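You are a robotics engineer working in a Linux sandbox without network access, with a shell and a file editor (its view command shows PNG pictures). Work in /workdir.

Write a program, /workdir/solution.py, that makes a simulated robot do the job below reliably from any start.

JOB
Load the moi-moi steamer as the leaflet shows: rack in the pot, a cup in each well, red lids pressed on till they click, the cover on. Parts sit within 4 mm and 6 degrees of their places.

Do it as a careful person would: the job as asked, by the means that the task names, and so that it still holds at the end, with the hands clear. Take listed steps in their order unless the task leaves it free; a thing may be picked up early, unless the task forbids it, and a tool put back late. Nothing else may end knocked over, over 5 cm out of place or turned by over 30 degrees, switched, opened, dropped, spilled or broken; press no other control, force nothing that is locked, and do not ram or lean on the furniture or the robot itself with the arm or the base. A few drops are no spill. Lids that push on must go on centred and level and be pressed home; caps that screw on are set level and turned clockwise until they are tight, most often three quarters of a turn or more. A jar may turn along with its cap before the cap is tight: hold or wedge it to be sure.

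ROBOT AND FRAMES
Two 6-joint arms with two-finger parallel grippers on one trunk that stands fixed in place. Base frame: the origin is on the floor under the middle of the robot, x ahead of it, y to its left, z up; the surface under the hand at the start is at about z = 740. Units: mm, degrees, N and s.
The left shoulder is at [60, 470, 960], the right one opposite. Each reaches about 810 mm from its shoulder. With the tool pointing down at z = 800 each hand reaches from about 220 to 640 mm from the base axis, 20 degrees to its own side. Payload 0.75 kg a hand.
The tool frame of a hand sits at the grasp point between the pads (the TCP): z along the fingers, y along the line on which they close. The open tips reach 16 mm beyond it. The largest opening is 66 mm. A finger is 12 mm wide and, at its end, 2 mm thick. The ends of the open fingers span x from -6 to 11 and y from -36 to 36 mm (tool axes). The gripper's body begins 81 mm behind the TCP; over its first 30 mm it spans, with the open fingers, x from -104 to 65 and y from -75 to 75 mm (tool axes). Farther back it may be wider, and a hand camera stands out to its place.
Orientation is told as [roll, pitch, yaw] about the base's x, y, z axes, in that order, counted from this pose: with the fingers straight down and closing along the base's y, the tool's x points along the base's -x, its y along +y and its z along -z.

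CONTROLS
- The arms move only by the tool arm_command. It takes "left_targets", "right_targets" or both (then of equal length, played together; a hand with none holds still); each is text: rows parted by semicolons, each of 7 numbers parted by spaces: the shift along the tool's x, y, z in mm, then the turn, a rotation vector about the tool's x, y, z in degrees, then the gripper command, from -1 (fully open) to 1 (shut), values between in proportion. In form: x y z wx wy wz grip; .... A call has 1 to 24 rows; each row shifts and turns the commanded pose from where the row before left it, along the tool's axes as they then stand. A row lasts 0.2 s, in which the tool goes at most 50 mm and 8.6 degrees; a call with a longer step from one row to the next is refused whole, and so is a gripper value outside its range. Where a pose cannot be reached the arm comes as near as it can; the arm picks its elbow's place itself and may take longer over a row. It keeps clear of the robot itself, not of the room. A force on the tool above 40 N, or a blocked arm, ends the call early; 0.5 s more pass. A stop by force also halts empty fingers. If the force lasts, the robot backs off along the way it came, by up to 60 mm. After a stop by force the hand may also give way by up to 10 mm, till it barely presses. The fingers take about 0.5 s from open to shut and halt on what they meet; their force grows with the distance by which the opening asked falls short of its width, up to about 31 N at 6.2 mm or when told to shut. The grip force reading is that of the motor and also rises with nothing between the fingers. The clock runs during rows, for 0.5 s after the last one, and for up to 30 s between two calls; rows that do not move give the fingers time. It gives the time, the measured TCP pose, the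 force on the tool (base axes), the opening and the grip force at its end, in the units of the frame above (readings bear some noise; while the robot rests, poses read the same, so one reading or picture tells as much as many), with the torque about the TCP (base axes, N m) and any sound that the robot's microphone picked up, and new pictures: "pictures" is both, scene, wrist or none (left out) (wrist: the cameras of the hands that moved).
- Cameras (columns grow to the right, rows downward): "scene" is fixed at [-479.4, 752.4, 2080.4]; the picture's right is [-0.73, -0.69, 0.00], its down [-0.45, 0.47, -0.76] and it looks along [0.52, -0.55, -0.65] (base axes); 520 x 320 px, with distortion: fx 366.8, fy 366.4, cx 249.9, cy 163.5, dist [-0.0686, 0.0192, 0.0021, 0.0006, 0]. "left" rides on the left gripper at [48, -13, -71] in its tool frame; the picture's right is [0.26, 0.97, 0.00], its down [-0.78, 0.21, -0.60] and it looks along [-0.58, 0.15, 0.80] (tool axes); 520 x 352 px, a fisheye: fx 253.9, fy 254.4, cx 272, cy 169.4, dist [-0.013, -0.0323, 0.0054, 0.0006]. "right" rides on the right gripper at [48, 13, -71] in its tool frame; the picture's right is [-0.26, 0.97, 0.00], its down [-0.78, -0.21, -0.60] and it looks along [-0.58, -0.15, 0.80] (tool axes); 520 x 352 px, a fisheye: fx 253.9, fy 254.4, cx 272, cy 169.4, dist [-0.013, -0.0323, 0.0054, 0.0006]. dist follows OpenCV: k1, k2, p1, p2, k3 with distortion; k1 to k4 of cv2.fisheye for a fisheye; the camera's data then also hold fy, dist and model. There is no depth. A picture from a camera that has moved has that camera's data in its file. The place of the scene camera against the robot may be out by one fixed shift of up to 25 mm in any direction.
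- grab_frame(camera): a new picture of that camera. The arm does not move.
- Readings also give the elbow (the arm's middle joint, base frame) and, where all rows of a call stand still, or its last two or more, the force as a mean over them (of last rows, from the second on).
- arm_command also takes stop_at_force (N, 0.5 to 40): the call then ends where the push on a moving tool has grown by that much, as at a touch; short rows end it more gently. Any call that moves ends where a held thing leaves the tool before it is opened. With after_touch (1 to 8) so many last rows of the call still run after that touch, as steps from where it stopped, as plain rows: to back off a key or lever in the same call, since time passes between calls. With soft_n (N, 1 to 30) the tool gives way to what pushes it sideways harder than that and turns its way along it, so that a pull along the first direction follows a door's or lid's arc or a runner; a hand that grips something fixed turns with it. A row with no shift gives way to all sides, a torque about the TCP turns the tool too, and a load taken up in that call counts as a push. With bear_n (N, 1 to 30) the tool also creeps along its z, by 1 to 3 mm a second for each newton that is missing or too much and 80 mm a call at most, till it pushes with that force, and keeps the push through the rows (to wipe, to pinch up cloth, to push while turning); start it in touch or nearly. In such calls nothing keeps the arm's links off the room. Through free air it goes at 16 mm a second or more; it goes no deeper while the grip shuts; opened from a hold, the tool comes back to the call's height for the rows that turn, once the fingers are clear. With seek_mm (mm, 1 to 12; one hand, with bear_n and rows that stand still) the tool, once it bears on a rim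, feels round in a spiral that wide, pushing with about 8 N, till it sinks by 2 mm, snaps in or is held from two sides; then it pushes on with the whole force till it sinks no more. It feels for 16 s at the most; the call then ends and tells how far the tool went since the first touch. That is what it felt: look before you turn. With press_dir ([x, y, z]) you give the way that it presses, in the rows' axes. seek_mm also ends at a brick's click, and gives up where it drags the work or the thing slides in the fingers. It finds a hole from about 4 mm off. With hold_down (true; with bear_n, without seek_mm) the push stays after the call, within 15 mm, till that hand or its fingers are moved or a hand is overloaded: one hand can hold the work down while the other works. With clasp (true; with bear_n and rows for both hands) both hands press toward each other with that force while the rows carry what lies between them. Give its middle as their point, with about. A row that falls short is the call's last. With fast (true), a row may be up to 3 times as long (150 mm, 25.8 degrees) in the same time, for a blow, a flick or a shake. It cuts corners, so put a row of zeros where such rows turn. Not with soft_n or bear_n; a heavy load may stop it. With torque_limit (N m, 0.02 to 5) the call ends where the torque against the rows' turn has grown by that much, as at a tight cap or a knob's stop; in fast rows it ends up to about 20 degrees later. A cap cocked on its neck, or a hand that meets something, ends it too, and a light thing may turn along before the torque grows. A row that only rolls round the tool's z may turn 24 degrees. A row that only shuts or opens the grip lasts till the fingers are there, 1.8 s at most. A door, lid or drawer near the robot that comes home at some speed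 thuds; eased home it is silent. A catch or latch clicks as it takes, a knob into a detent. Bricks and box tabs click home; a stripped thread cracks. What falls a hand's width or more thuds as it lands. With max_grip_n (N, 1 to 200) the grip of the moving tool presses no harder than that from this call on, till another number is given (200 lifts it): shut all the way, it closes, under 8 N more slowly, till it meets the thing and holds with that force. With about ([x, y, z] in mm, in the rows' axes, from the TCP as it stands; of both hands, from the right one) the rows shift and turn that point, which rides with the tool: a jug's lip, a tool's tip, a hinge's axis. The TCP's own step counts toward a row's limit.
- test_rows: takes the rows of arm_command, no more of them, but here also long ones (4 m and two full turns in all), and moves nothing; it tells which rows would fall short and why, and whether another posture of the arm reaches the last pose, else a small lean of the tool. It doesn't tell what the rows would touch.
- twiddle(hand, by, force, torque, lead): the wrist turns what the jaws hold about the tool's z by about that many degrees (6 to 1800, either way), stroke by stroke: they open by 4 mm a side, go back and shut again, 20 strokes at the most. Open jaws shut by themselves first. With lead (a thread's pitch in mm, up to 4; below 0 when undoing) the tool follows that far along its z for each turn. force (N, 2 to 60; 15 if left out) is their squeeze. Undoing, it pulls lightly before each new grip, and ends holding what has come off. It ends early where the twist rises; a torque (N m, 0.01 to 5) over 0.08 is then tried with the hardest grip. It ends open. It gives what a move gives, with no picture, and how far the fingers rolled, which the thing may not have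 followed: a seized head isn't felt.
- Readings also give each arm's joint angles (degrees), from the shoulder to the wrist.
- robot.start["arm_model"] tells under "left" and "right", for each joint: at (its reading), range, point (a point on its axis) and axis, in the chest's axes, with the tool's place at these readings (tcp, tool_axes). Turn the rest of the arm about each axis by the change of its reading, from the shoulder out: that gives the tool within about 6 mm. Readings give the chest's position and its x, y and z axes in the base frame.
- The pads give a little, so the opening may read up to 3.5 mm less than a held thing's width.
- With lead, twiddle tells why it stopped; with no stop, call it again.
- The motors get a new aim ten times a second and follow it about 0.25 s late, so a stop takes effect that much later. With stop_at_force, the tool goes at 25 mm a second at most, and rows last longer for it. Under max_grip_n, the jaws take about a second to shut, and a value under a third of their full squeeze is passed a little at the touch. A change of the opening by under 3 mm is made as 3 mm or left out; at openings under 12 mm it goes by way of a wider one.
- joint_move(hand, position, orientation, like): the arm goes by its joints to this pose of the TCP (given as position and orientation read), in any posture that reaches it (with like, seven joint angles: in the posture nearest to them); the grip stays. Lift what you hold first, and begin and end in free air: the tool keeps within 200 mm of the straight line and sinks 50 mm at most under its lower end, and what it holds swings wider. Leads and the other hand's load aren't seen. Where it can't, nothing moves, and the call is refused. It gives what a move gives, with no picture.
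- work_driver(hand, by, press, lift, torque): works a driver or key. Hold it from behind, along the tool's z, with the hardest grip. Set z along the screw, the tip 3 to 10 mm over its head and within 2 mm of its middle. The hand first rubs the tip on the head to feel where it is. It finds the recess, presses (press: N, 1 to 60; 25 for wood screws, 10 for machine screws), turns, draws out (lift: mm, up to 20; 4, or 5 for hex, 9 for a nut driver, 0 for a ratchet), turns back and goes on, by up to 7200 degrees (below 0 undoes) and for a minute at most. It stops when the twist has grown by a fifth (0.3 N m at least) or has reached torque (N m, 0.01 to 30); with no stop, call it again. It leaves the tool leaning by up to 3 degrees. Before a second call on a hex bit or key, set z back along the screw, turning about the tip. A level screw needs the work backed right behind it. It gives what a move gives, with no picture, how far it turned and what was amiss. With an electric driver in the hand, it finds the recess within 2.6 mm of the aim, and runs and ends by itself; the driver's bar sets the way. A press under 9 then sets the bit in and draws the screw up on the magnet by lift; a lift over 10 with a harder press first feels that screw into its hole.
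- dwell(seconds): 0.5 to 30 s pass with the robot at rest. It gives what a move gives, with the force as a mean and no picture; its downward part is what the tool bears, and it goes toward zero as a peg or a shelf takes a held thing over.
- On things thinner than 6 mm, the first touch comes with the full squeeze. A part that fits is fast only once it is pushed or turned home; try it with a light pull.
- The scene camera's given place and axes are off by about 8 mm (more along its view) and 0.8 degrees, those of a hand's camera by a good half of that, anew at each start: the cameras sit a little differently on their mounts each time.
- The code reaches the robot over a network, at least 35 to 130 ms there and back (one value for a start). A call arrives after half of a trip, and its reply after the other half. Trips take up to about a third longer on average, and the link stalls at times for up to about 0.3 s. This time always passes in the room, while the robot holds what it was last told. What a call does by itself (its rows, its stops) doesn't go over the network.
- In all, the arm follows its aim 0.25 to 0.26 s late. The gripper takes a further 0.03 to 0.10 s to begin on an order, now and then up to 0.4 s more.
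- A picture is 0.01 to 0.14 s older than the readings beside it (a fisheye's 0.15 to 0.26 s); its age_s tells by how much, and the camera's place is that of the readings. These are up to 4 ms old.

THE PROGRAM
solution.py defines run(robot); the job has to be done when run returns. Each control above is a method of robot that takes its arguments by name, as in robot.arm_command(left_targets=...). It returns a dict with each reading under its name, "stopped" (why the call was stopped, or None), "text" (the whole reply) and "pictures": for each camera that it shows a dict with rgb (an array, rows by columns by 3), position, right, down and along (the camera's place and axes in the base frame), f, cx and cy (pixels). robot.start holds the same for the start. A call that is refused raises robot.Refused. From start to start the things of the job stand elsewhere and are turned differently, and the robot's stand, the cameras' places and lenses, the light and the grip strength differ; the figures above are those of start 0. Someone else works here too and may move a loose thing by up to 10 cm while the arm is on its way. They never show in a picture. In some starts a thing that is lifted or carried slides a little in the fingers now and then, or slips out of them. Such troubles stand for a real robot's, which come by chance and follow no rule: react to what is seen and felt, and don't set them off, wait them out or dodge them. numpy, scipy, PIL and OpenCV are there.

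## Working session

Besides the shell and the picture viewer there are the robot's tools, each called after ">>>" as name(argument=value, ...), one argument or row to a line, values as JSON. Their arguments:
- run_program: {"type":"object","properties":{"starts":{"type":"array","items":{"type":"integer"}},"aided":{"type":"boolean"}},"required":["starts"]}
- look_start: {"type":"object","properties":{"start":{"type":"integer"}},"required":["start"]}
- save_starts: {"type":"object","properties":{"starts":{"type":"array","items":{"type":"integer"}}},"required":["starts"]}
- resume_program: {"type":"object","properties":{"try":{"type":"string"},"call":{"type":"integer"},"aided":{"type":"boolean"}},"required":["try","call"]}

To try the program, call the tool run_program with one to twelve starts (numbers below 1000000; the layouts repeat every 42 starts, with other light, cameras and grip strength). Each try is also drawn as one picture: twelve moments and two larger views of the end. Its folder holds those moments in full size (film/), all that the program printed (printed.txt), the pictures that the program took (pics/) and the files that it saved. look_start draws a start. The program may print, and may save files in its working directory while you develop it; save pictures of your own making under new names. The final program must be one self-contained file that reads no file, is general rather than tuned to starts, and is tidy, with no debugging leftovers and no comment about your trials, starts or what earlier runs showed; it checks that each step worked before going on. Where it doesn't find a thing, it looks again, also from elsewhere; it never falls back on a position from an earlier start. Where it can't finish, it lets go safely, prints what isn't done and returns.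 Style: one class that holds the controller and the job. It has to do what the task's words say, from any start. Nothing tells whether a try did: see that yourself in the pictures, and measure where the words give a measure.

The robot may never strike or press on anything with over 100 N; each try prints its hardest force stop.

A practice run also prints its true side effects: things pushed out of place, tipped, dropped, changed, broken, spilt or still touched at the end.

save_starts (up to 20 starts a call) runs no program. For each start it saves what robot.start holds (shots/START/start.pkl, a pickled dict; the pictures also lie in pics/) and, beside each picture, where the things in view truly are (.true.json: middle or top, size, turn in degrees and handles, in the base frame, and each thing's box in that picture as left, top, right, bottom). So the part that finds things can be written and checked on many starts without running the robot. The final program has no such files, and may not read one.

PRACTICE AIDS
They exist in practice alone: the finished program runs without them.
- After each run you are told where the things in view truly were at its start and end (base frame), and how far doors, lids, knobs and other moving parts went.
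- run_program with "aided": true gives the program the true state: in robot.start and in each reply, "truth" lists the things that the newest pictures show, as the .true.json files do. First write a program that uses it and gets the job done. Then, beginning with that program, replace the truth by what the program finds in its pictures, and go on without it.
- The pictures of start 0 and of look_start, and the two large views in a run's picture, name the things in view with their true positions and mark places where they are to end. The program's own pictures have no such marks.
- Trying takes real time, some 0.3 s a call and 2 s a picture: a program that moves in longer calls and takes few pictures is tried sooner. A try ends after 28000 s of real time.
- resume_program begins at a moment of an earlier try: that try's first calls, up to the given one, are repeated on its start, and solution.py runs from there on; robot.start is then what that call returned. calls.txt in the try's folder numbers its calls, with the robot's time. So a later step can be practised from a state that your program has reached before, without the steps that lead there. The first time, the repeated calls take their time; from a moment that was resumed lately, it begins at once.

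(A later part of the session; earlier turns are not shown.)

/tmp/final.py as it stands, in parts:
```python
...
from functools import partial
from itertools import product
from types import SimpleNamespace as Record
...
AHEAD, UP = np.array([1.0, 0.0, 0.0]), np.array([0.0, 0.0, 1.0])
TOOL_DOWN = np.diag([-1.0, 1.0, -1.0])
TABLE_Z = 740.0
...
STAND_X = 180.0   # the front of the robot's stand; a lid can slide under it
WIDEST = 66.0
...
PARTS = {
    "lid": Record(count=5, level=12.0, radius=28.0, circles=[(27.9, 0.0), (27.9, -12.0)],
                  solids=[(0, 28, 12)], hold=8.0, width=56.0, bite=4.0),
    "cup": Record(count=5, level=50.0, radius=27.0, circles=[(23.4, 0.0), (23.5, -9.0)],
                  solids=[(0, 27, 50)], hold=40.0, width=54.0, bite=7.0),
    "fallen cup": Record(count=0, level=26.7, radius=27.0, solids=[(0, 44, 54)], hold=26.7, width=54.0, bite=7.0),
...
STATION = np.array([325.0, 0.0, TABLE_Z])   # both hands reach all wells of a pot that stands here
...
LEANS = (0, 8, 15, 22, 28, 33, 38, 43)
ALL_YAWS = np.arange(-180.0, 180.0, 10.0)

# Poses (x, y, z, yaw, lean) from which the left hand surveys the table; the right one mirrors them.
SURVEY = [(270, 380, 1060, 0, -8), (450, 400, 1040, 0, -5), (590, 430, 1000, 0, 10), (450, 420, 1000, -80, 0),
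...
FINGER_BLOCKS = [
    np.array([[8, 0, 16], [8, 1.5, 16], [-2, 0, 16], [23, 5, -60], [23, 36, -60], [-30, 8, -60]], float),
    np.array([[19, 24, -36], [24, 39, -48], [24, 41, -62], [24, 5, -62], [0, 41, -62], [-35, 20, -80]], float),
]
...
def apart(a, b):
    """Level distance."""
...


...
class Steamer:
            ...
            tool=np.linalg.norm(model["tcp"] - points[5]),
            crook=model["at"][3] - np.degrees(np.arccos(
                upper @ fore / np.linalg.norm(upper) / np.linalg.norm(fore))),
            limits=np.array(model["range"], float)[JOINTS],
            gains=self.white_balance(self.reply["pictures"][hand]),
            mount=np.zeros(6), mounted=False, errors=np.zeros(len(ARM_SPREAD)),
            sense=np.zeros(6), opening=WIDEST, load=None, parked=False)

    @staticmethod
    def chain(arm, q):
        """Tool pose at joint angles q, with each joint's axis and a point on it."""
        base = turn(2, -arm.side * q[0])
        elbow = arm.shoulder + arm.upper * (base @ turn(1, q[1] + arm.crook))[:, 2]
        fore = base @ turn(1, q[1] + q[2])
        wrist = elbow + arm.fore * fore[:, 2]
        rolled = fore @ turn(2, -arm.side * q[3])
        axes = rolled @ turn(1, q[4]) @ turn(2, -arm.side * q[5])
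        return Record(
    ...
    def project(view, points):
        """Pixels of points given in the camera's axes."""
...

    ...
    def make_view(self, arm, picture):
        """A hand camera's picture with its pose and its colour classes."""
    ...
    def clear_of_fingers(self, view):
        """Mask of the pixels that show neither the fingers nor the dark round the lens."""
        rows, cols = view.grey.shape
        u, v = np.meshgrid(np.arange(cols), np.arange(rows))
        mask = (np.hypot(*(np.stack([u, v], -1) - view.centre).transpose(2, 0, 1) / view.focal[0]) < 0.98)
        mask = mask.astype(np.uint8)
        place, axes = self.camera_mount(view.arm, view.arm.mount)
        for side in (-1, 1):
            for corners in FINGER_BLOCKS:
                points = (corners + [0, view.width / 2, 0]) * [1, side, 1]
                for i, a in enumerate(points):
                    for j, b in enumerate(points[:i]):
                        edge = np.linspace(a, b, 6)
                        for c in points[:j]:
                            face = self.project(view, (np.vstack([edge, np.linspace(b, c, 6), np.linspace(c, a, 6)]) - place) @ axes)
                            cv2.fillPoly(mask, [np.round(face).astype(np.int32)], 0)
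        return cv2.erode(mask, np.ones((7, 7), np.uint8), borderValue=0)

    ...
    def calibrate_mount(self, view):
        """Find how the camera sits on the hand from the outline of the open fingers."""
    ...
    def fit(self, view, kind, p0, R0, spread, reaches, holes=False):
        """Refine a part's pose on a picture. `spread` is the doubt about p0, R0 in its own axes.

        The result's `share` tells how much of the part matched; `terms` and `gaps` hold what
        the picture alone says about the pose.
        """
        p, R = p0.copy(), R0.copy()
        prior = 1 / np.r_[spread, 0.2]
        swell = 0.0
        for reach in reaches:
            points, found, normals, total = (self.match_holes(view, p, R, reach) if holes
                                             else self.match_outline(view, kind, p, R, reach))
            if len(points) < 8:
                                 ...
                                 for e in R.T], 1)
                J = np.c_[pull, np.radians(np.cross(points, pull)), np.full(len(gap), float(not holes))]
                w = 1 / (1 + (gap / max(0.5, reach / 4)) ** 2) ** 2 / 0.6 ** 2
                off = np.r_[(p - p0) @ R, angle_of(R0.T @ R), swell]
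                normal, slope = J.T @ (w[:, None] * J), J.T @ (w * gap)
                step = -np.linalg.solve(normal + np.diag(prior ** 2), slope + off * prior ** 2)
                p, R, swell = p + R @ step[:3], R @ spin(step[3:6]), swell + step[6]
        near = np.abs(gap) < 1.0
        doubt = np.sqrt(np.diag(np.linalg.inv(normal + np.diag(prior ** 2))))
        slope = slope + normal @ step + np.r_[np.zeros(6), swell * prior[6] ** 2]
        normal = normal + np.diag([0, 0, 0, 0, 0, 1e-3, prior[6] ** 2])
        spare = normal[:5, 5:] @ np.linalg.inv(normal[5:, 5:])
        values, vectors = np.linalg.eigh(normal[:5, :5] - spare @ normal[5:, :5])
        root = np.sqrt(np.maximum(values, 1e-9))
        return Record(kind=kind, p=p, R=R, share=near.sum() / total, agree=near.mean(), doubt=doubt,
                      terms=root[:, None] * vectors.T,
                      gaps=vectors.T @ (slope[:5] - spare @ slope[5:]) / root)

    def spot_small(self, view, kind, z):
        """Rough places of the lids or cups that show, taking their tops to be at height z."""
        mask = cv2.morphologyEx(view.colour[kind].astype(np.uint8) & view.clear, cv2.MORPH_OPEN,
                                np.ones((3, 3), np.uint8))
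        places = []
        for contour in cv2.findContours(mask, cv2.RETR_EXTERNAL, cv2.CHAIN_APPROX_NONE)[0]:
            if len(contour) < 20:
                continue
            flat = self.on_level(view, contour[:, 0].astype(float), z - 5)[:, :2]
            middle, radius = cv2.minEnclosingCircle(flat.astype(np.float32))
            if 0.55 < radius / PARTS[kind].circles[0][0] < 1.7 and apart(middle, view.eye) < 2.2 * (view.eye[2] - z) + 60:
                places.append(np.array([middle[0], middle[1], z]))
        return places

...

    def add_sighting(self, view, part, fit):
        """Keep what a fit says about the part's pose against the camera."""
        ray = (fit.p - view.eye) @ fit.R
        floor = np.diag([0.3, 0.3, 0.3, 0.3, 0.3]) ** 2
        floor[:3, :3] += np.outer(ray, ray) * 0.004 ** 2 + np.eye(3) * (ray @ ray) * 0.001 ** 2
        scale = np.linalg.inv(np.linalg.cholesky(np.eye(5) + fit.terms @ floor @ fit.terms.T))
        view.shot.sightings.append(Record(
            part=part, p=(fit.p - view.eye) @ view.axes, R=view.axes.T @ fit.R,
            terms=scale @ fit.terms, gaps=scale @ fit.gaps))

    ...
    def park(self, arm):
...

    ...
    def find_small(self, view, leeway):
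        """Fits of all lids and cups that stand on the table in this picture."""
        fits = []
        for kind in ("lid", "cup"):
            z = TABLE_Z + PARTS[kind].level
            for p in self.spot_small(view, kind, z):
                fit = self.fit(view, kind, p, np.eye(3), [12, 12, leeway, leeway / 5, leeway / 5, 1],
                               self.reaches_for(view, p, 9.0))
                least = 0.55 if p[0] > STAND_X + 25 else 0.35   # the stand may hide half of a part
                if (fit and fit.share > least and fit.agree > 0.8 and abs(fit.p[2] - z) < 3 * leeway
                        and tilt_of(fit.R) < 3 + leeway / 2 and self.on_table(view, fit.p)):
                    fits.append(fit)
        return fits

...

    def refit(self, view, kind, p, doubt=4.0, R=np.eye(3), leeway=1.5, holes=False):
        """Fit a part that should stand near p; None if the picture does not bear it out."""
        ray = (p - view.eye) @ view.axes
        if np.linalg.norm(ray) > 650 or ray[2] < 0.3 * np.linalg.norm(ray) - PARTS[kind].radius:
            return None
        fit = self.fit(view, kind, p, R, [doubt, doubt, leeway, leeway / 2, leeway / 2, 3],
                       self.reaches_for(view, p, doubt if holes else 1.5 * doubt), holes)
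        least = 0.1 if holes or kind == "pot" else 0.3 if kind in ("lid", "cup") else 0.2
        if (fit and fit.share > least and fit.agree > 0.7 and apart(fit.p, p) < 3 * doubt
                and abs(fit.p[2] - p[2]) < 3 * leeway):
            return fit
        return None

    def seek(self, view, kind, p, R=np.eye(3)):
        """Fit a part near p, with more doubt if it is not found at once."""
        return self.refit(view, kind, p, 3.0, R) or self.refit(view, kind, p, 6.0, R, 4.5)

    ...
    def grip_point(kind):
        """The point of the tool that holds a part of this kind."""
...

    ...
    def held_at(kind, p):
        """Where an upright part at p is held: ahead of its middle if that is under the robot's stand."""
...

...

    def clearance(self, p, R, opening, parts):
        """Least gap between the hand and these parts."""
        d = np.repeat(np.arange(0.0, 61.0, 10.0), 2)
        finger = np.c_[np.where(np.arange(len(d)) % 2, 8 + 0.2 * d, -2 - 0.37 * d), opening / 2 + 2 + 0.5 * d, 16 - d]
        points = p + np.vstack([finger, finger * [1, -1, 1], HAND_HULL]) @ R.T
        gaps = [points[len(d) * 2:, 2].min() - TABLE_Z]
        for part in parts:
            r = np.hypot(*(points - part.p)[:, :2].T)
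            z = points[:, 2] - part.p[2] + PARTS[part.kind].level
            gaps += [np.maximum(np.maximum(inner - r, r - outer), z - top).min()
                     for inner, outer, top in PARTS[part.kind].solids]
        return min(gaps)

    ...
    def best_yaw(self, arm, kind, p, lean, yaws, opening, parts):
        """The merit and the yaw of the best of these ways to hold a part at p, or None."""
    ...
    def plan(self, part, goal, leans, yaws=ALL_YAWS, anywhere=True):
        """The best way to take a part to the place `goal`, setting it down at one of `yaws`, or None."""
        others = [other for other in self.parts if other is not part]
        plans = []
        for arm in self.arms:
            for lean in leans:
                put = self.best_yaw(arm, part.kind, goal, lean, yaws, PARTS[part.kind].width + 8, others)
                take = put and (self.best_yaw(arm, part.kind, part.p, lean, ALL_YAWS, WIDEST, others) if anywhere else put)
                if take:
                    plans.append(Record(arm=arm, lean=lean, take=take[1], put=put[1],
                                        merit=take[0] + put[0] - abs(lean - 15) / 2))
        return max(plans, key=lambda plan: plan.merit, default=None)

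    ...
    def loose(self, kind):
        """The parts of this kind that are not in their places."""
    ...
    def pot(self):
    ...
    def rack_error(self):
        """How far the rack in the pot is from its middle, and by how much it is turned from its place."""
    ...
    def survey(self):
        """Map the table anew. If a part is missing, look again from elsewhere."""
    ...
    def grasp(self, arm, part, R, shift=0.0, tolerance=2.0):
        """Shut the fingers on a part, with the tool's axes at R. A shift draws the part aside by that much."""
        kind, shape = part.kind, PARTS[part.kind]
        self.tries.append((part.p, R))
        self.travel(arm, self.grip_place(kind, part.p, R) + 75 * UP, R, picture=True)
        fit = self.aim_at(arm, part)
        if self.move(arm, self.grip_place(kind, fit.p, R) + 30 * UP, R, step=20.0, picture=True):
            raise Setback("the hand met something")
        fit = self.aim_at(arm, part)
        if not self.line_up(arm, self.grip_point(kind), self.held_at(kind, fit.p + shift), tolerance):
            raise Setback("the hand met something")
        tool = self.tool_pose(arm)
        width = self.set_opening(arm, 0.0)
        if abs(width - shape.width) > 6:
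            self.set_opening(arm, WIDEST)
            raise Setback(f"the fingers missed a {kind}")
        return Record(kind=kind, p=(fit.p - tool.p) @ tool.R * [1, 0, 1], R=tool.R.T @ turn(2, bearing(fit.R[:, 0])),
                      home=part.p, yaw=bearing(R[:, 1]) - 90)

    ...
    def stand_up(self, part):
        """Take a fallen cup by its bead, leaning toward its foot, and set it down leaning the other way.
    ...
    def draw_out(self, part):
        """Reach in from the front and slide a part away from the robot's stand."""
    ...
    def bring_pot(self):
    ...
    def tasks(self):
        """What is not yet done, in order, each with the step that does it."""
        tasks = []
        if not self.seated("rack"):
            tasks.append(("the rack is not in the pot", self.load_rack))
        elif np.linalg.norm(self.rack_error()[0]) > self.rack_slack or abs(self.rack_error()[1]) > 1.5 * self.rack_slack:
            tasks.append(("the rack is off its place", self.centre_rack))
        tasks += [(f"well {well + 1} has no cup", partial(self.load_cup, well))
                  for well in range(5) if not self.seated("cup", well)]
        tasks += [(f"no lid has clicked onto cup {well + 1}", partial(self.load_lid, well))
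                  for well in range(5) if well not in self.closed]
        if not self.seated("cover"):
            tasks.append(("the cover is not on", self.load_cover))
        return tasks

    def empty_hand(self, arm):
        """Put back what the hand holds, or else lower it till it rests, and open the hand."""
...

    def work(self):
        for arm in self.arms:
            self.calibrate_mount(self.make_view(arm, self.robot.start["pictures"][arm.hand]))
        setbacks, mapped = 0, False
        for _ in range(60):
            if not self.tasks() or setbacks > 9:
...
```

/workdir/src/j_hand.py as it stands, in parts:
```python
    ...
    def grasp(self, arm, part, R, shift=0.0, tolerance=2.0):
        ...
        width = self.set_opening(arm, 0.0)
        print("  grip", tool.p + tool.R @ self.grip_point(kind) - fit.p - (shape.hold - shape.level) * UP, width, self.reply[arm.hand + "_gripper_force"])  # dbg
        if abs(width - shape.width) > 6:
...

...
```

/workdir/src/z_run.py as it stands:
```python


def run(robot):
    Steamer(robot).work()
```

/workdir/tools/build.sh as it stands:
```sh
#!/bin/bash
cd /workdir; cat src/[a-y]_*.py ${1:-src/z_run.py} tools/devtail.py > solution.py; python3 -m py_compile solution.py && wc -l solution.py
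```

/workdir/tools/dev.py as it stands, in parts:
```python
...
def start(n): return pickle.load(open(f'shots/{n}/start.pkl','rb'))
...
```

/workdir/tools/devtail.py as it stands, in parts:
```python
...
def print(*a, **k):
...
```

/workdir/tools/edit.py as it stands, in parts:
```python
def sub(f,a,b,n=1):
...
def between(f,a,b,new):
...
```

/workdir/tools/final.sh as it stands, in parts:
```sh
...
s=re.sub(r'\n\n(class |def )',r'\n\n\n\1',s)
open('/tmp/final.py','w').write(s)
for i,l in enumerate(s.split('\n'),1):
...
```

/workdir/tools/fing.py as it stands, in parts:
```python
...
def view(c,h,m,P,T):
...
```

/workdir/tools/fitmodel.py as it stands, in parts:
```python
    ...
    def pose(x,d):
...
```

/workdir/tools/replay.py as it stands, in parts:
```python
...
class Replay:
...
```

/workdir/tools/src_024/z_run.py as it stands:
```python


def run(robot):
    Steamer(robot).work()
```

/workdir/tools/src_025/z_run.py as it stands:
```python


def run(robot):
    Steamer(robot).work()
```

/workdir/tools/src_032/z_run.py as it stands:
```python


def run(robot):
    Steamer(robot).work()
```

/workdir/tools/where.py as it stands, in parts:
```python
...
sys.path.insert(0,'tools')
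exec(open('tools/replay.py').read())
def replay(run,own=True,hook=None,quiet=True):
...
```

```bash
cd /workdir && python3 - <<'E'
exec(open('tools/edit.py').read())
between('c_vis.py','''        for side in (-1, 1):
            for corners in FINGER_BLOCKS:''','''        return cv2.erode(mask''','''        for side, corners in product((-1, 1), FINGER_BLOCKS):
            for a, b, c in combinations((corners + [0, view.width / 2, 0]) * [1, side, 1], 3):
                face = np.vstack([np.linspace(a, b, 6), np.linspace(b, c, 6), np.linspace(c, a, 6)])
                cv2.fillPoly(mask, [np.round(self.project(view, (face - place) @ axes)).astype(np.int32)], 0)
''')
sub('a_head.py','import product','import combinations, product')
sub('c_vis.py','''        mask = (np.hypot(*(np.stack([u, v], -1) - view.centre).transpose(2, 0, 1) / view.focal[0]) < 0.98)
        mask = mask.astype(np.uint8)
''','''        mask = (np.hypot(u - view.centre[0], v - view.centre[1]) < 0.98 * view.focal[0]).astype(np.uint8)
''')
sub('c_vis.py','''            if 0.55 < radius / PARTS[kind].circles[0][0] < 1.7 and apart(middle, view.eye) < 2.2 * (view.eye[2] - z) + 60:
''','''            near = apart(middle, view.eye) < 2.2 * (view.eye[2] - z) + 60
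            if near and 0.55 < radius / PARTS[kind].circles[0][0] < 1.7:
''')
sub('c_vis.py','''        doubt = np.sqrt(np.diag(np.linalg.inv(normal + np.diag(prior ** 2))))
''','')
sub('c_vis.py',' agree=near.mean(), doubt=doubt,',' agree=near.mean(),')
sub('c_vis.py','''        The result's `share` tells how much of the part matched; `terms` and `gaps` hold what
        the picture alone says about the pose.''','''        In the result, `share` is how much of the part matched and `agree` how many of the edges
        found lie on it; `terms` and `gaps` hold what the picture alone says about the pose.''')
sub('h_plan.py','''                take = put and (self.best_yaw(arm, part.kind, part.p, lean, ALL_YAWS, WIDEST, others) if anywhere else put)
''','''                take = put
                if put and anywhere:
                    take = self.best_yaw(arm, part.kind, part.p, lean, ALL_YAWS, WIDEST, others)
''')
sub('h_plan.py','''        """The best way to take a part to the place `goal`, setting it down at one of `yaws`, or None."""''',
'''        """The best way to take a part to the place `goal`, setting it down at one of `yaws`, or None.

        The part is taken from `anywhere` round it, or else at the same yaw.
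        """''')
sub('h_plan.py','''    def clearance(self, p, R''','''    @staticmethod
    def clearance(p, R''')
sub('d_cal.py','''    def add_sighting(self, view''','''    @staticmethod
    def add_sighting(view''')
sub('k_job.py','''        elif np.linalg.norm(self.rack_error()[0]) > self.rack_slack or abs(self.rack_error()[1]) > 1.5 * self.rack_slack:
''','''        elif max(np.linalg.norm(self.rack_error()[0]), abs(self.rack_error()[1]) / 1.5) > self.rack_slack:
''')
between('k_job.py','    def work(self):',None,'''    def advance(self):
        """Take the next step: first whatever makes a part fit to be taken or loaded, then the next task."""
        fallen = self.loose("fallen cup")
        cornered = [part for part in self.parts if part.p[0] < STAND_X + 34]
        if fallen:
            self.stand_up(fallen[0])
        elif cornered:
            self.draw_out(cornered[0])
        elif apart(self.pot().p, STATION) > 32 and len(self.closed) < 5:
            self.bring_pot()
        else:
            _, step = self.tasks()[0]
            step()

    def work(self):
        """Do the job. After a setback the hands are emptied and the table is mapped anew."""
        troubles = (Setback, self.robot.Refused, np.linalg.LinAlgError)
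        for arm in self.arms:
            self.calibrate_mount(self.make_view(arm, self.robot.start["pictures"][arm.hand]))
        setbacks, mapped = 0, False
        for _ in range(MOST_STEPS):
            if not self.tasks() or setbacks > MOST_SETBACKS:
                break
            try:
                if mapped:
                    self.advance()
                else:
                    for arm in self.arms:
                        self.empty_hand(arm)
                    self.survey()
                    mapped = True
            except troubles as trouble:
                print("Setback:", trouble)
                setbacks, mapped = setbacks + 1, False
        for arm in self.arms:
            with suppress(*troubles):
                self.empty_hand(arm)
                self.park(arm)
        undone = "; ".join(text for text, _ in self.tasks())
        print(f"Not done: {undone}" if undone else "The steamer is loaded.")
''')
sub('a_head.py','''ALL_YAWS = np.arange(-180.0, 180.0, 10.0)
''','''ALL_YAWS = np.arange(-180.0, 180.0, 10.0)
MOST_STEPS, MOST_SETBACKS = 60, 9
''')
sub('j_hand.py','''        kind, shape = part.kind, PARTS[part.kind]
''','''        kind = part.kind
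''')
sub('j_hand.py','''        print("  grip", tool.p + tool.R @ self.grip_point(kind) - fit.p - (shape.hold - shape.level) * UP, width''','''        print("  grip", tool.p + tool.R @ self.grip_point(kind) - self.held_at(kind, fit.p), width''')
sub('j_hand.py','abs(width - shape.width)','abs(width - PARTS[kind].width)')
sub('f_map.py','''    def seek(self, view, kind, p, R=np.eye(3)):''','''    def seek(self, view, kind, p, R=UPRIGHT):''')
sub('f_map.py','''doubt=4.0, R=np.eye(3), leeway''','''doubt=4.0, R=UPRIGHT, leeway''')
sub('f_map.py','''self.fit(view, kind, p, np.eye(3),''','''self.fit(view, kind, p, UPRIGHT,''')
sub('a_head.py','TOOL_DOWN = np.diag([-1.0, 1.0, -1.0])','UPRIGHT, TOOL_DOWN = np.eye(3), np.diag([-1.0, 1.0, -1.0])')
E
tools/final.sh; cat > tools/same.py <<'E'
exec(open('tools/replay.py').read())
class Cmp(Replay):
    worst=0
    def __getattr__(s,name):
        f=Replay.__getattr__(s,name)
        def g(**kw):
            r=f(**kw); e=s.L[s.n]
            for k,v in kw.items():
                if k.endswith('targets') and s.diverged is None:
                    a,b=(np.array(x.replace(';',' ').split(),float) for x in (v,e['kw'][k]))
                    d=np.abs(a-b).max() if len(a)==len(b) else 99
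                    if d>max(Cmp.worst,0.05): print(s.n,round(d,3))
                    Cmp.worst=max(Cmp.worst,d)
            return r
        return g
g={}; exec(open('/tmp/final.py').read(),g); r=Cmp(sys.argv[1])
try: g['run'](r)
except End: print('end')
print(r.n,len(r.L),Cmp.worst)
E
python3 tools/same.py 032_start5 | tail -12
```

```text
unused def run
unused def __init__
1624 lines
85 0.065
92 1.024
219 1.768
274 2.659
457 5.093
The steamer is loaded.
485 486 5.0928
```

```bash
cd /workdir && tools/build.sh
```

```text
1678 solution.py
```

>>> run_program(
  starts=[121,123,210,213,217,219,222,225,228,231,234,237],
  aided=true,
)

```text
start 121: the program ran to its end; ended at 1049 s after 616 calls; force stops 0; side effects: none; picture: runs/036_start121/film.png
truly, at the start (base frame, mm): steamer pot middle [539.0, 105.0, 790.0], turned -2.0 degrees; steamer rack middle [596.0, 346.0, 782.0], turned -92.0 degrees; moi-moi cup middle [747.0, 533.0, 765.0], turned -56.0 degrees; moi-moi cup middle [377.0, 490.0, 765.0], turned 137.0 degrees; moi-moi cup middle [309.0, 188.0, 765.0], turned -20.0 degrees; moi-moi cup middle [550.0, 540.0, 765.0], turned -73.0 degrees; moi-moi cup middle [364.0, 388.0, 765.0], turned 38.0 degrees; steamer cover middle [595.0, -160.0, 760.0], turned -90.0 degrees; red cup lid middle [307.0, -48.0, 746.0], turned -172.0 degrees; red cup lid middle [318.0, 75.0, 746.0], turned -29.0 degrees; red cup lid middle [326.0, -162.0, 746.0], turned -87.0 degrees; red cup lid middle [340.0, -288.0, 746.0], turned -68.0 degrees; red cup lid middle [625.0, -386.0, 746.0], turned -161.0 degrees
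truly, at the end (base frame, mm): steamer pot middle [329.0, 8.0, 790.0], turned 4.0 degrees; steamer rack middle [331.0, 7.0, 787.0], turned -139.0 degrees; moi-moi cup middle [390.0, 32.0, 785.0], turned 151.0 degrees; moi-moi cup middle [299.0, -47.0, 785.0], turned -91.0 degrees; moi-moi cup middle [373.0, -42.0, 785.0], turned 8.0 degrees; steamer cover middle [331.0, 7.0, 853.0], turned -61.0 degrees; red cup lid middle [373.0, -42.0, 808.0], turned 94.0 degrees; red cup lid middle [390.0, 32.0, 808.0], turned 18.0 degrees; red cup lid middle [299.0, -47.0, 808.0], turned 122.0 degrees; red cup lid middle [325.0, 72.0, 808.0], turned -13.0 degrees; red cup lid middle [267.0, 21.0, 808.0], turned -23.0 degrees
Setback: a lid is not where it was
The steamer is loaded.

start 123: the program ran to its end; ended at 1026 s after 608 calls; force stops 0; side effects: none; picture: runs/036_start123/film.png
truly, at the start (base frame, mm): steamer pot middle [560.0, 52.0, 790.0], turned 2.0 degrees; steamer rack middle [578.0, 316.0, 782.0], turned -83.0 degrees; moi-moi cup middle [342.0, -37.0, 765.0], turned 16.0 degrees; moi-moi cup middle [250.0, 392.0, 765.0], turned 142.0 degrees; moi-moi cup middle [251.0, 220.0, 765.0], turned -84.0 degrees; moi-moi cup middle [488.0, 501.0, 765.0], turned -129.0 degrees; moi-moi cup middle [665.0, 545.0, 765.0], turned -65.0 degrees; steamer cover middle [581.0, -234.0, 760.0], turned -92.0 degrees; red cup lid middle [401.0, 286.0, 746.0], turned -180.0 degrees; red cup lid middle [279.0, -146.0, 746.0], turned 34.0 degrees; red cup lid middle [264.0, -247.0, 746.0], turned -44.0 degrees; red cup lid middle [389.0, -452.0, 746.0], turned 1.0 degrees; red cup lid middle [719.0, -417.0, 746.0], turned 174.0 degrees
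truly, at the end (base frame, mm): steamer pot middle [328.0, -5.0, 790.0], turned 13.0 degrees; steamer rack middle [329.0, -6.0, 787.0], turned -131.0 degrees; moi-moi cup middle [304.0, -65.0, 785.0], turned -144.0 degrees; moi-moi cup middle [385.0, 28.0, 785.0], turned 159.0 degrees; moi-moi cup middle [378.0, -48.0, 785.0], turned -71.0 degrees; steamer cover middle [328.0, -6.0, 853.0], turned -33.0 degrees; red cup lid middle [385.0, 28.0, 808.0], turned -135.0 degrees; red cup lid middle [378.0, -48.0, 808.0], turned -42.0 degrees; red cup lid middle [304.0, -65.0, 808.0], turned 143.0 degrees; red cup lid middle [315.0, 58.0, 808.0], turned 111.0 degrees; red cup lid middle [264.0, -1.0, 808.0], turned -35.0 degrees
STOPPED stopped in row 5 (left hand): the held thing left the tool; the commanded pose is now the measured one []
Setback: a part slipped from the fingers
  CAUGHT
The steamer is loaded.

start 210: the program ran to its end; ended at 1197 s after 742 calls; force stops 0; side effects: none; picture: runs/036_start210/film.png
truly, at the start (base frame, mm): steamer pot middle [540.0, 114.0, 790.0], turned 4.0 degrees; steamer rack middle [590.0, 355.0, 782.0], turned -90.0 degrees; moi-moi cup middle [275.0, 116.0, 765.0], turned -120.0 degrees; moi-moi cup middle [556.0, 527.0, 765.0], turned -143.0 degrees; moi-moi cup middle [444.0, 357.0, 765.0], turned 86.0 degrees; moi-moi cup middle [747.0, 474.0, 765.0], turned 74.0 degrees; moi-moi cup middle [417.0, 475.0, 765.0], turned -103.0 degrees; steamer cover middle [595.0, -160.0, 760.0], turned -90.0 degrees; red cup lid middle [432.0, -61.0, 746.0], turned -89.0 degrees; red cup lid middle [325.0, -32.0, 746.0], turned 121.0 degrees; red cup lid middle [360.0, -243.0, 746.0], turned -108.0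 degrees; red cup lid middle [644.0, -375.0, 746.0], turned 33.0 degrees; red cup lid middle [436.0, -413.0, 746.0], turned 103.0 degrees
truly, at the end (base frame, mm): steamer pot middle [318.0, 2.0, 790.0], turned 4.0 degrees; steamer rack middle [318.0, 2.0, 787.0], turned -68.0 degrees; moi-moi cup middle [283.0, -53.0, 785.0], turned 179.0 degrees; moi-moi cup middle [360.0, -49.0, 785.0], turned 56.0 degrees; moi-moi cup middle [257.0, 17.0, 785.0], turned -72.0 degrees; moi-moi cup middle [378.0, 26.0, 785.0], turned -80.0 degrees; steamer cover middle [319.0, 4.0, 853.0], turned -57.0 degrees; red cup lid middle [360.0, -49.0, 808.0], turned 83.0 degrees; red cup lid middle [283.0, -53.0, 808.0], turned -78.0 degrees; red cup lid middle [378.0, 26.0, 808.0], turned -115.0 degrees; red cup lid middle [257.0, 17.0, 808.0], turned 175.0 degrees; red cup lid middle [313.0, 67.0, 808.0], turned 167.0 degrees
STOPPED stopped in row 6 (left hand): the held thing left the tool; the commanded pose is now the measured one []
Setback: a part slipped from the fingers
STOPPED stopped in row 4 (left hand): the held thing left the tool; the commanded pose is now the measured one []
Setback: a part slipped from the fingers
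  CAUGHT
  CAUGHT
  CAUGHT
The steamer is loaded.

start 213: the program ran to its end; ended at 943 s after 536 calls; force stops 0; side effects: none; picture: runs/036_start213/film.png
truly, at the start (base frame, mm): steamer pot middle [550.0, 150.0, 790.0], turned 0.0 degrees; steamer rack middle [596.0, 401.0, 782.0], turned -88.0 degrees; moi-moi cup middle [439.0, 301.0, 765.0], turned -93.0 degrees; moi-moi cup middle [318.0, 354.0, 765.0], turned -53.0 degrees; moi-moi cup middle [412.0, 684.0, 765.0], turned -100.0 degrees; moi-moi cup middle [415.0, 582.0, 765.0], turned -163.0 degrees; moi-moi cup middle [400.0, 379.0, 765.0], turned -94.0 degrees; steamer cover middle [573.0, -117.0, 760.0], turned -81.0 degrees; red cup lid middle [321.0, 242.0, 746.0], turned -174.0 degrees; red cup lid middle [369.0, -20.0, 746.0], turned 2.0 degrees; red cup lid middle [369.0, -156.0, 746.0], turned 106.0 degrees; red cup lid middle [385.0, -335.0, 746.0], turned -164.0 degrees; red cup lid middle [541.0, -337.0, 746.0], turned -39.0 degrees
truly, at the end (base frame, mm): steamer pot middle [328.0, 15.0, 790.0], turned 4.0 degrees; steamer rack middle [328.0, 14.0, 787.0], turned -140.0 degrees; moi-moi cup middle [293.0, -41.0, 785.0], turned 165.0 degrees; moi-moi cup middle [370.0, -35.0, 785.0], turned -90.0 degrees; moi-moi cup middle [324.0, 80.0, 785.0], turned -89.0 degrees; moi-moi cup middle [389.0, 37.0, 785.0], turned -52.0 degrees; steamer cover middle [330.0, 16.0, 853.0], turned -51.0 degrees; red cup lid middle [389.0, 37.0, 808.0], turned -112.0 degrees; red cup lid middle [370.0, -35.0, 808.0], turned -83.0 degrees; red cup lid middle [293.0, -41.0, 808.0], turned -72.0 degrees; red cup lid middle [324.0, 80.0, 808.0], turned -90.0 degrees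; red cup lid middle [265.0, 31.0, 808.0], turned 101.0 degrees
Setback: a cup is not where it was
The steamer is loaded.

start 217: the program ran to its end; ended at 960 s after 575 calls; force stops 0; side effects: none; picture: runs/036_start217/film.png
truly, at the start (base frame, mm): steamer pot middle [554.0, 62.0, 790.0], turned -2.0 degrees; steamer rack middle [547.0, 329.0, 782.0], turned -88.0 degrees; moi-moi cup middle [349.0, 70.0, 765.0], turned -82.0 degrees; moi-moi cup middle [388.0, 265.0, 765.0], turned -52.0 degrees; moi-moi cup middle [380.0, 399.0, 765.0], turned -151.0 degrees; moi-moi cup middle [451.0, 579.0, 765.0], turned 88.0 degrees; moi-moi cup middle [605.0, 508.0, 765.0], turned 10.0 degrees; steamer cover middle [568.0, -213.0, 760.0], turned -89.0 degrees; red cup lid middle [305.0, -17.0, 746.0], turned -31.0 degrees; red cup lid middle [308.0, -153.0, 746.0], turned -140.0 degrees; red cup lid middle [313.0, -251.0, 746.0], turned -41.0 degrees; red cup lid middle [339.0, -403.0, 746.0], turned 151.0 degrees; red cup lid middle [702.0, -414.0, 746.0], turned 147.0 degrees
truly, at the end (base frame, mm): steamer pot middle [329.0, -4.0, 790.0], turned 4.0 degrees; steamer rack middle [330.0, -6.0, 787.0], turned -140.0 degrees; moi-moi cup middle [295.0, -61.0, 785.0], turned 73.0 degrees; moi-moi cup middle [371.0, -56.0, 785.0], turned -71.0 degrees; moi-moi cup middle [390.0, 18.0, 785.0], turned -123.0 degrees; steamer cover middle [330.0, -5.0, 853.0], turned -59.0 degrees; red cup lid middle [390.0, 18.0, 808.0], turned -39.0 degrees; red cup lid middle [371.0, -56.0, 808.0], turned 125.0 degrees; red cup lid middle [295.0, -61.0, 808.0], turned 142.0 degrees; red cup lid middle [326.0, 59.0, 808.0], turned -179.0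 degrees; red cup lid middle [267.0, 11.0, 808.0], turned -81.0 degrees
Setback: a lid is not where it was
The steamer is loaded.

start 219: the program ran to its end; ended at 942 s after 563 calls; force stops 0; side effects: none; picture: runs/036_start219/film.png
truly, at the start (base frame, mm): steamer pot middle [612.0, 65.0, 790.0], turned -1.0 degrees; steamer rack middle [630.0, 304.0, 782.0], turned -93.0 degrees; moi-moi cup middle [355.0, 221.0, 765.0], turned -21.0 degrees; moi-moi cup middle [372.0, 38.0, 765.0], turned 147.0 degrees; moi-moi cup middle [442.0, 369.0, 765.0], turned -64.0 degrees; moi-moi cup middle [307.0, 403.0, 765.0], turned 13.0 degrees; moi-moi cup middle [599.0, 484.0, 765.0], turned 114.0 degrees; steamer cover middle [634.0, -257.0, 760.0], turned -92.0 degrees; red cup lid middle [336.0, -69.0, 746.0], turned -93.0 degrees; red cup lid middle [463.0, -181.0, 746.0], turned -70.0 degrees; red cup lid middle [364.0, -329.0, 746.0], turned -5.0 degrees; red cup lid middle [454.0, -311.0, 746.0], turned 88.0 degrees; red cup lid middle [699.0, -474.0, 746.0], turned -116.0 degrees
truly, at the end (base frame, mm): steamer pot middle [332.0, 1.0, 790.0], turned -12.0 degrees; steamer rack middle [332.0, 1.0, 787.0], turned -156.0 degrees; moi-moi cup middle [283.0, -42.0, 785.0], turned -121.0 degrees; moi-moi cup middle [358.0, -59.0, 785.0], turned 154.0 degrees; moi-moi cup middle [395.0, 7.0, 785.0], turned -39.0 degrees; steamer cover middle [332.0, 1.0, 853.0], turned -23.0 degrees; red cup lid middle [283.0, -42.0, 808.0], turned 32.0 degrees; red cup lid middle [358.0, -59.0, 808.0], turned -160.0 degrees; red cup lid middle [347.0, 63.0, 808.0], turned 20.0 degrees; red cup lid middle [395.0, 7.0, 808.0], turned 85.0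 degrees; red cup lid middle [276.0, 35.0, 808.0], turned 16.0 degrees
  CAUGHT
The steamer is loaded.

start 222: the program ran to its end; ended at 1023 s after 605 calls; force stops 0; side effects: none; picture: runs/036_start222/film.png
truly, at the start (base frame, mm): steamer pot middle [600.0, -50.0, 790.0], turned 0.0 degrees; steamer rack middle [766.0, 354.0, 782.0], turned -9.0 degrees; moi-moi cup middle [422.0, 271.0, 765.0], turned -147.0 degrees; moi-moi cup middle [342.0, -31.0, 765.0], turned 178.0 degrees; moi-moi cup middle [602.0, 264.0, 765.0], turned 6.0 degrees; moi-moi cup middle [490.0, 137.0, 765.0], turned 54.0 degrees; moi-moi cup middle [313.0, 104.0, 765.0], turned 90.0 degrees; steamer cover middle [617.0, -317.0, 760.0], turned -93.0 degrees; red cup lid middle [667.0, 154.0, 746.0], turned 133.0 degrees; red cup lid middle [361.0, -233.0, 746.0], turned -129.0 degrees; red cup lid middle [417.0, -442.0, 746.0], turned 86.0 degrees; red cup lid middle [667.0, -512.0, 746.0], turned -177.0 degrees; red cup lid middle [450.0, -209.0, 746.0], turned 3.0 degrees
truly, at the end (base frame, mm): steamer pot middle [323.0, 4.0, 790.0], turned -1.0 degrees; steamer rack middle [325.0, 4.0, 787.0], turned -74.0 degrees; moi-moi cup middle [285.0, -45.0, 785.0], turned 34.0 degrees; moi-moi cup middle [361.0, -50.0, 785.0], turned 39.0 degrees; moi-moi cup middle [386.0, 21.0, 785.0], turned 165.0 degrees; steamer cover middle [325.0, 3.0, 853.0], turned -53.0 degrees; red cup lid middle [265.0, 27.0, 808.0], turned -27.0 degrees; red cup lid middle [285.0, -45.0, 808.0], turned 44.0 degrees; red cup lid middle [386.0, 21.0, 808.0], turned 114.0 degrees; red cup lid middle [326.0, 69.0, 808.0], turned -113.0 degrees; red cup lid middle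 [361.0, -50.0, 808.0], turned -67.0 degrees
STOPPED stopped in row 6 (right hand): the held thing left the tool; the commanded pose is now the measured one []
Setback: a part slipped from the fingers
STOPPED out of reach ["right hand out of reach, approached as far as the arm can: row 9 (row 9: the arm would meet the robot's body; short by 6.0 mm and 0.0 degrees)"]
The steamer is loaded.

start 225: the program ran to its end; ended at 755 s after 452 calls; force stops 0; side effects: none; picture: runs/036_start225/film.png
truly, at the start (base frame, mm): steamer pot middle [600.0, 88.0, 790.0], turned -2.0 degrees; steamer rack middle [591.0, 391.0, 782.0], turned -93.0 degrees; moi-moi cup middle [407.0, 439.0, 765.0], turned 113.0 degrees; moi-moi cup middle [355.0, 194.0, 765.0], turned 127.0 degrees; moi-moi cup middle [266.0, 203.0, 765.0], turned -99.0 degrees; moi-moi cup middle [422.0, 570.0, 765.0], turned 128.0 degrees; steamer cover middle [628.0, -195.0, 760.0], turned -98.0 degrees; red cup lid middle [370.0, 38.0, 746.0], turned -13.0 degrees; red cup lid middle [386.0, -156.0, 746.0], turned -88.0 degrees; red cup lid middle [378.0, -273.0, 746.0], turned 123.0 degrees; red cup lid middle [430.0, -364.0, 746.0], turned 165.0 degrees; red cup lid middle [555.0, -419.0, 746.0], turned 1.0 degrees
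truly, at the end (base frame, mm): steamer pot middle [327.0, -12.0, 790.0], turned 0.0 degrees; steamer rack middle [327.0, -14.0, 787.0], turned -145.0 degrees; moi-moi cup middle [390.0, 5.0, 785.0], turned 126.0 degrees; moi-moi cup middle [288.0, -66.0, 785.0], turned 40.0 degrees; moi-moi cup middle [365.0, -67.0, 785.0], turned -104.0 degrees; steamer cover middle [327.0, -12.0, 853.0], turned -68.0 degrees; red cup lid middle [390.0, 5.0, 808.0], turned 44.0 degrees; red cup lid middle [288.0, -66.0, 808.0], turned 19.0 degrees; red cup lid middle [365.0, -67.0, 808.0], turned 40.0 degrees; red cup lid middle [328.0, 52.0, 808.0], turned -146.0 degrees; red cup lid middle [267.0, 7.0, 808.0], turned 136.0 degrees
The steamer is loaded.

start 228: the program ran to its end; ended at 914 s after 563 calls; force stops 0; side effects: none; picture: runs/036_start228/film.png
truly, at the start (base frame, mm): steamer pot middle [551.0, 143.0, 790.0], turned 1.0 degrees; steamer rack middle [592.0, 388.0, 782.0], turned -92.0 degrees; moi-moi cup middle [438.0, 304.0, 765.0], turned 94.0 degrees; moi-moi cup middle [329.0, 528.0, 765.0], turned 76.0 degrees; moi-moi cup middle [347.0, 181.0, 765.0], turned -175.0 degrees; moi-moi cup middle [637.0, 562.0, 765.0], turned 111.0 degrees; moi-moi cup middle [432.0, 598.0, 765.0], turned 62.0 degrees; steamer cover middle [563.0, -120.0, 760.0], turned 7.0 degrees; red cup lid middle [358.0, 28.0, 746.0], turned -179.0 degrees; red cup lid middle [367.0, -333.0, 746.0], turned 8.0 degrees; red cup lid middle [325.0, -92.0, 746.0], turned -150.0 degrees; red cup lid middle [264.0, -210.0, 746.0], turned -112.0 degrees; red cup lid middle [477.0, -353.0, 746.0], turned 178.0 degrees
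truly, at the end (base frame, mm): steamer pot middle [319.0, 8.0, 790.0], turned 5.0 degrees; steamer rack middle [320.0, 8.0, 787.0], turned -139.0 degrees; moi-moi cup middle [364.0, -41.0, 785.0], turned 66.0 degrees; moi-moi cup middle [380.0, 34.0, 785.0], turned 69.0 degrees; moi-moi cup middle [288.0, -48.0, 785.0], turned 103.0 degrees; steamer cover middle [320.0, 8.0, 853.0], turned 27.0 degrees; red cup lid middle [364.0, -41.0, 808.0], turned 85.0 degrees; red cup lid middle [316.0, 72.0, 808.0], turned 67.0 degrees; red cup lid middle [380.0, 34.0, 808.0], turned -150.0 degrees; red cup lid middle [288.0, -48.0, 808.0], turned 61.0 degrees; red cup lid middle [257.0, 23.0, 808.0], turned -55.0 degrees
The steamer is loaded.

start 231: the program ran to its end; ended at 1111 s after 646 calls; force stops 0; side effects: none; picture: runs/036_start231/film.png
truly, at the start (base frame, mm): steamer pot middle [564.0, 141.0, 790.0], turned 0.0 degrees; steamer rack middle [597.0, 397.0, 782.0], turned -89.0 degrees; moi-moi cup middle [343.0, 269.0, 765.0], turned 12.0 degrees; moi-moi cup middle [266.0, 360.0, 765.0], turned 106.0 degrees; moi-moi cup middle [382.0, 395.0, 765.0], turned 143.0 degrees; moi-moi cup middle [464.0, 578.0, 765.0], turned -20.0 degrees; moi-moi cup middle [560.0, 564.0, 765.0], turned 14.0 degrees; steamer cover middle [569.0, -122.0, 760.0], turned -91.0 degrees; red cup lid middle [307.0, 175.0, 746.0], turned -118.0 degrees; red cup lid middle [344.0, 81.0, 746.0], turned -44.0 degrees; red cup lid middle [720.0, -330.0, 746.0], turned -42.0 degrees; red cup lid middle [360.0, -116.0, 746.0], turned 50.0 degrees; red cup lid middle [520.0, -394.0, 746.0], turned -62.0 degrees
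truly, at the end (base frame, mm): steamer pot middle [321.0, 0.0, 790.0], turned -5.0 degrees; steamer rack middle [321.0, -2.0, 787.0], turned -152.0 degrees; moi-moi cup middle [276.0, -47.0, 785.0], turned -92.0 degrees; moi-moi cup middle [351.0, -59.0, 785.0], turned 96.0 degrees; moi-moi cup middle [385.0, 11.0, 785.0], turned 156.0 degrees; steamer cover middle [322.0, -2.0, 853.0], turned -59.0 degrees; red cup lid middle [276.0, -47.0, 808.0], turned 134.0 degrees; red cup lid middle [385.0, 11.0, 808.0], turned -123.0 degrees; red cup lid middle [262.0, 25.0, 808.0], turned 88.0 degrees; red cup lid middle [351.0, -59.0, 808.0], turned -39.0 degrees; red cup lid middle [329.0, 61.0, 808.0], turned -9.0 degrees
STOPPED stopped in row 5 (left hand): the held thing left the tool; the commanded pose is now the measured one []
Setback: a part slipped from the fingers
Setback: a lid is not where it was
The steamer is loaded.

start 234: the program ran to its end; ended at 919 s after 546 calls; force stops 0; side effects: none; picture: runs/036_start234/film.png
truly, at the start (base frame, mm): steamer pot middle [550.0, 50.0, 790.0], turned 0.0 degrees; steamer rack middle [606.0, 294.0, 782.0], turned -92.0 degrees; moi-moi cup middle [316.0, 332.0, 765.0], turned -43.0 degrees; moi-moi cup middle [308.0, 95.0, 765.0], turned 56.0 degrees; moi-moi cup middle [506.0, 485.0, 765.0], turned 126.0 degrees; moi-moi cup middle [444.0, 316.0, 765.0], turned 163.0 degrees; moi-moi cup middle [652.0, 448.0, 765.0], turned 4.0 degrees; steamer cover middle [592.0, -231.0, 760.0], turned -92.0 degrees; red cup lid middle [334.0, 1.0, 746.0], turned -4.0 degrees; red cup lid middle [330.0, -117.0, 746.0], turned -165.0 degrees; red cup lid middle [356.0, -379.0, 746.0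], turned -171.0 degrees; red cup lid middle [400.0, -274.0, 746.0], turned -20.0 degrees; red cup lid middle [510.0, -436.0, 746.0], turned 165.0 degrees
truly, at the end (base frame, mm): steamer pot middle [329.0, -14.0, 790.0], turned 2.0 degrees; steamer rack middle [330.0, -15.0, 787.0], turned -143.0 degrees; moi-moi cup middle [391.0, 5.0, 785.0], turned 18.0 degrees; moi-moi cup middle [295.0, -67.0, 785.0], turned -8.0 degrees; moi-moi cup middle [369.0, -67.0, 785.0], turned 138.0 degrees; steamer cover middle [331.0, -13.0, 853.0], turned -52.0 degrees; red cup lid middle [391.0, 5.0, 808.0], turned 43.0 degrees; red cup lid middle [295.0, -67.0, 808.0], turned 30.0 degrees; red cup lid middle [330.0, 50.0, 808.0], turned -93.0 degrees; red cup lid middle [369.0, -67.0, 808.0], turned -85.0 degrees; red cup lid middle [269.0, 5.0, 808.0], turned -50.0 degrees
The steamer is loaded.

start 237: the program ran to its end; ended at 1036 s after 605 calls; force stops 0; side effects: none; picture: runs/036_start237/film.png
truly, at the start (base frame, mm): steamer pot middle [558.0, 54.0, 790.0], turned 0.0 degrees; steamer rack middle [593.0, 304.0, 782.0], turned -89.0 degrees; moi-moi cup middle [348.0, 151.0, 765.0], turned 116.0 degrees; moi-moi cup middle [326.0, -39.0, 765.0], turned -139.0 degrees; moi-moi cup middle [343.0, 330.0, 765.0], turned -82.0 degrees; moi-moi cup middle [412.0, 437.0, 765.0], turned -1.0 degrees; moi-moi cup middle [563.0, 564.0, 765.0], turned -5.0 degrees; steamer cover middle [591.0, -208.0, 760.0], turned -90.0 degrees; red cup lid middle [413.0, -354.0, 746.0], turned -43.0 degrees; red cup lid middle [423.0, -174.0, 746.0], turned 109.0 degrees; red cup lid middle [379.0, -260.0, 746.0], turned -74.0 degrees; red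 cup lid middle [644.0, -464.0, 746.0], turned -110.0 degrees; red cup lid middle [429.0, -471.0, 746.0], turned -75.0 degrees
truly, at the end (base frame, mm): steamer pot middle [332.0, -13.0, 790.0], turned -1.0 degrees; steamer rack middle [332.0, -13.0, 787.0], turned -146.0 degrees; moi-moi cup middle [368.0, -64.0, 785.0], turned 79.0 degrees; moi-moi cup middle [293.0, -63.0, 785.0], turned 33.0 degrees; moi-moi cup middle [393.0, 6.0, 785.0], turned -21.0 degrees; moi-moi cup middle [334.0, 52.0, 785.0], turned 95.0 degrees; steamer cover middle [332.0, -14.0, 853.0], turned -49.0 degrees; red cup lid middle [393.0, 6.0, 808.0], turned -39.0 degrees; red cup lid middle [293.0, -63.0, 808.0], turned -178.0 degrees; red cup lid middle [368.0, -64.0, 808.0], turned -146.0 degrees; red cup lid middle [273.0, 10.0, 808.0], turned 29.0 degrees; red cup lid middle [334.0, 52.0, 808.0], turned -10.0 degrees
STOPPED stopped in row 5 (left hand): the held thing left the tool; the commanded pose is now the measured one []
Setback: a part slipped from the fingers
  CAUGHT
The steamer is loaded.
```

```bash
cd /workdir && cat tools/final.sh && ls src runs | head -80 && wc -l src/*.py
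```

```text
#!/bin/bash
cd /workdir; cat src/[a-z]_*.py | grep -v '# dbg$' | cat -s > /tmp/f0.py
python3 - <<'P'
import re,ast,collections
s=open('/tmp/f0.py').read()
s=re.sub(r'\n\n(class |def )',r'\n\n\n\1',s)
open('/tmp/final.py','w').write(s)
for i,l in enumerate(s.split('\n'),1):
    if len(l)>120: print('LONG',i,len(l),l.strip()[:70])
    if l!=l.rstrip(): print('TRAIL',i)
t=ast.parse(s)
names=collections.Counter(n.id for n in ast.walk(t) if isinstance(n,ast.Name) and isinstance(n.ctx,ast.Load))
attrs=collections.Counter(n.attr for n in ast.walk(t) if isinstance(n,ast.Attribute) and isinstance(n.ctx,ast.Load))
for n in t.body:
    for x in ast.walk(n) if isinstance(n,ast.Assign) else []:
        if isinstance(x,ast.Name) and isinstance(x.ctx,ast.Store) and not names[x.id]: print('unused const',x.id)
    if isinstance(n,(ast.Import,ast.ImportFrom)):
        for a in n.names:
            if not names[a.asname or a.name]: print('unused import',a.name)
for f in ast.walk(t):
    if isinstance(f,ast.FunctionDef):
        if not names[f.name] and not attrs[f.name]: print('unused def',f.name)
        ld={x.id for x in ast.walk(f) if isinstance(x,ast.Name) and isinstance(x.ctx,ast.Load)}
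        st={x.id for x in ast.walk(f) if isinstance(x,ast.Name) and isinstance(x.ctx,ast.Store)}|{a.arg for a in f.args.args}
        if st-ld-{'_'}: print('unused in',f.name,st-ld-{'_'})
    if isinstance(f,ast.Call) and getattr(f.func,'id','') in('Record','Part'):
        for k in f.keywords:
            if not attrs[k.arg]: print('unused field',k.arg)
print(len(s.split('\n')),'lines')
P
runs:
003_start0
004_start0
005_start2
005_start6
005_start7
006_start2
007_start26
008_start26
009_start0
009_start12
009_start26
009_start33
010_start26
011_start26
012_start26
012_start3
013_start14
013_start56
014_start14
014_start56
015_start14
016_start14
017_start14
018_start0
018_start14
018_start26
019_start14
020_start14
020_start26
021_start0
021_start14
021_start26
022_start0
022_start5
023_start0
023_start14
023_start26
023_start5
024_start0
024_start1
024_start10
024_start11
024_start12
024_start2
024_start3
024_start4
024_start6
024_start7
024_start8
024_start9
025_start11
025_start12
025_start13
025_start15
025_start16
025_start17
025_start18
025_start19
025_start2
025_start20
025_start21
025_start4
026_start16
027_start16
027_start22
027_start23
027_start24
027_start25
027_start27
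027_start28
027_start29
027_start30
027_start31
027_start32
027_start34
032_start1012
032_start16
032_start26
032_start33
  172 src/a_head.py
   81 src/b_kin.py
  290 src/c_vis.py
   74 src/d_cal.py
  199 src/e_move.py
  115 src/f_map.py
   26 src/g_turn.py
  106 src/h_plan.py
  184 src/i_look.py
  233 src/j_hand.py
  166 src/k_job.py
    4 src/z_run.py
 1650 total
```

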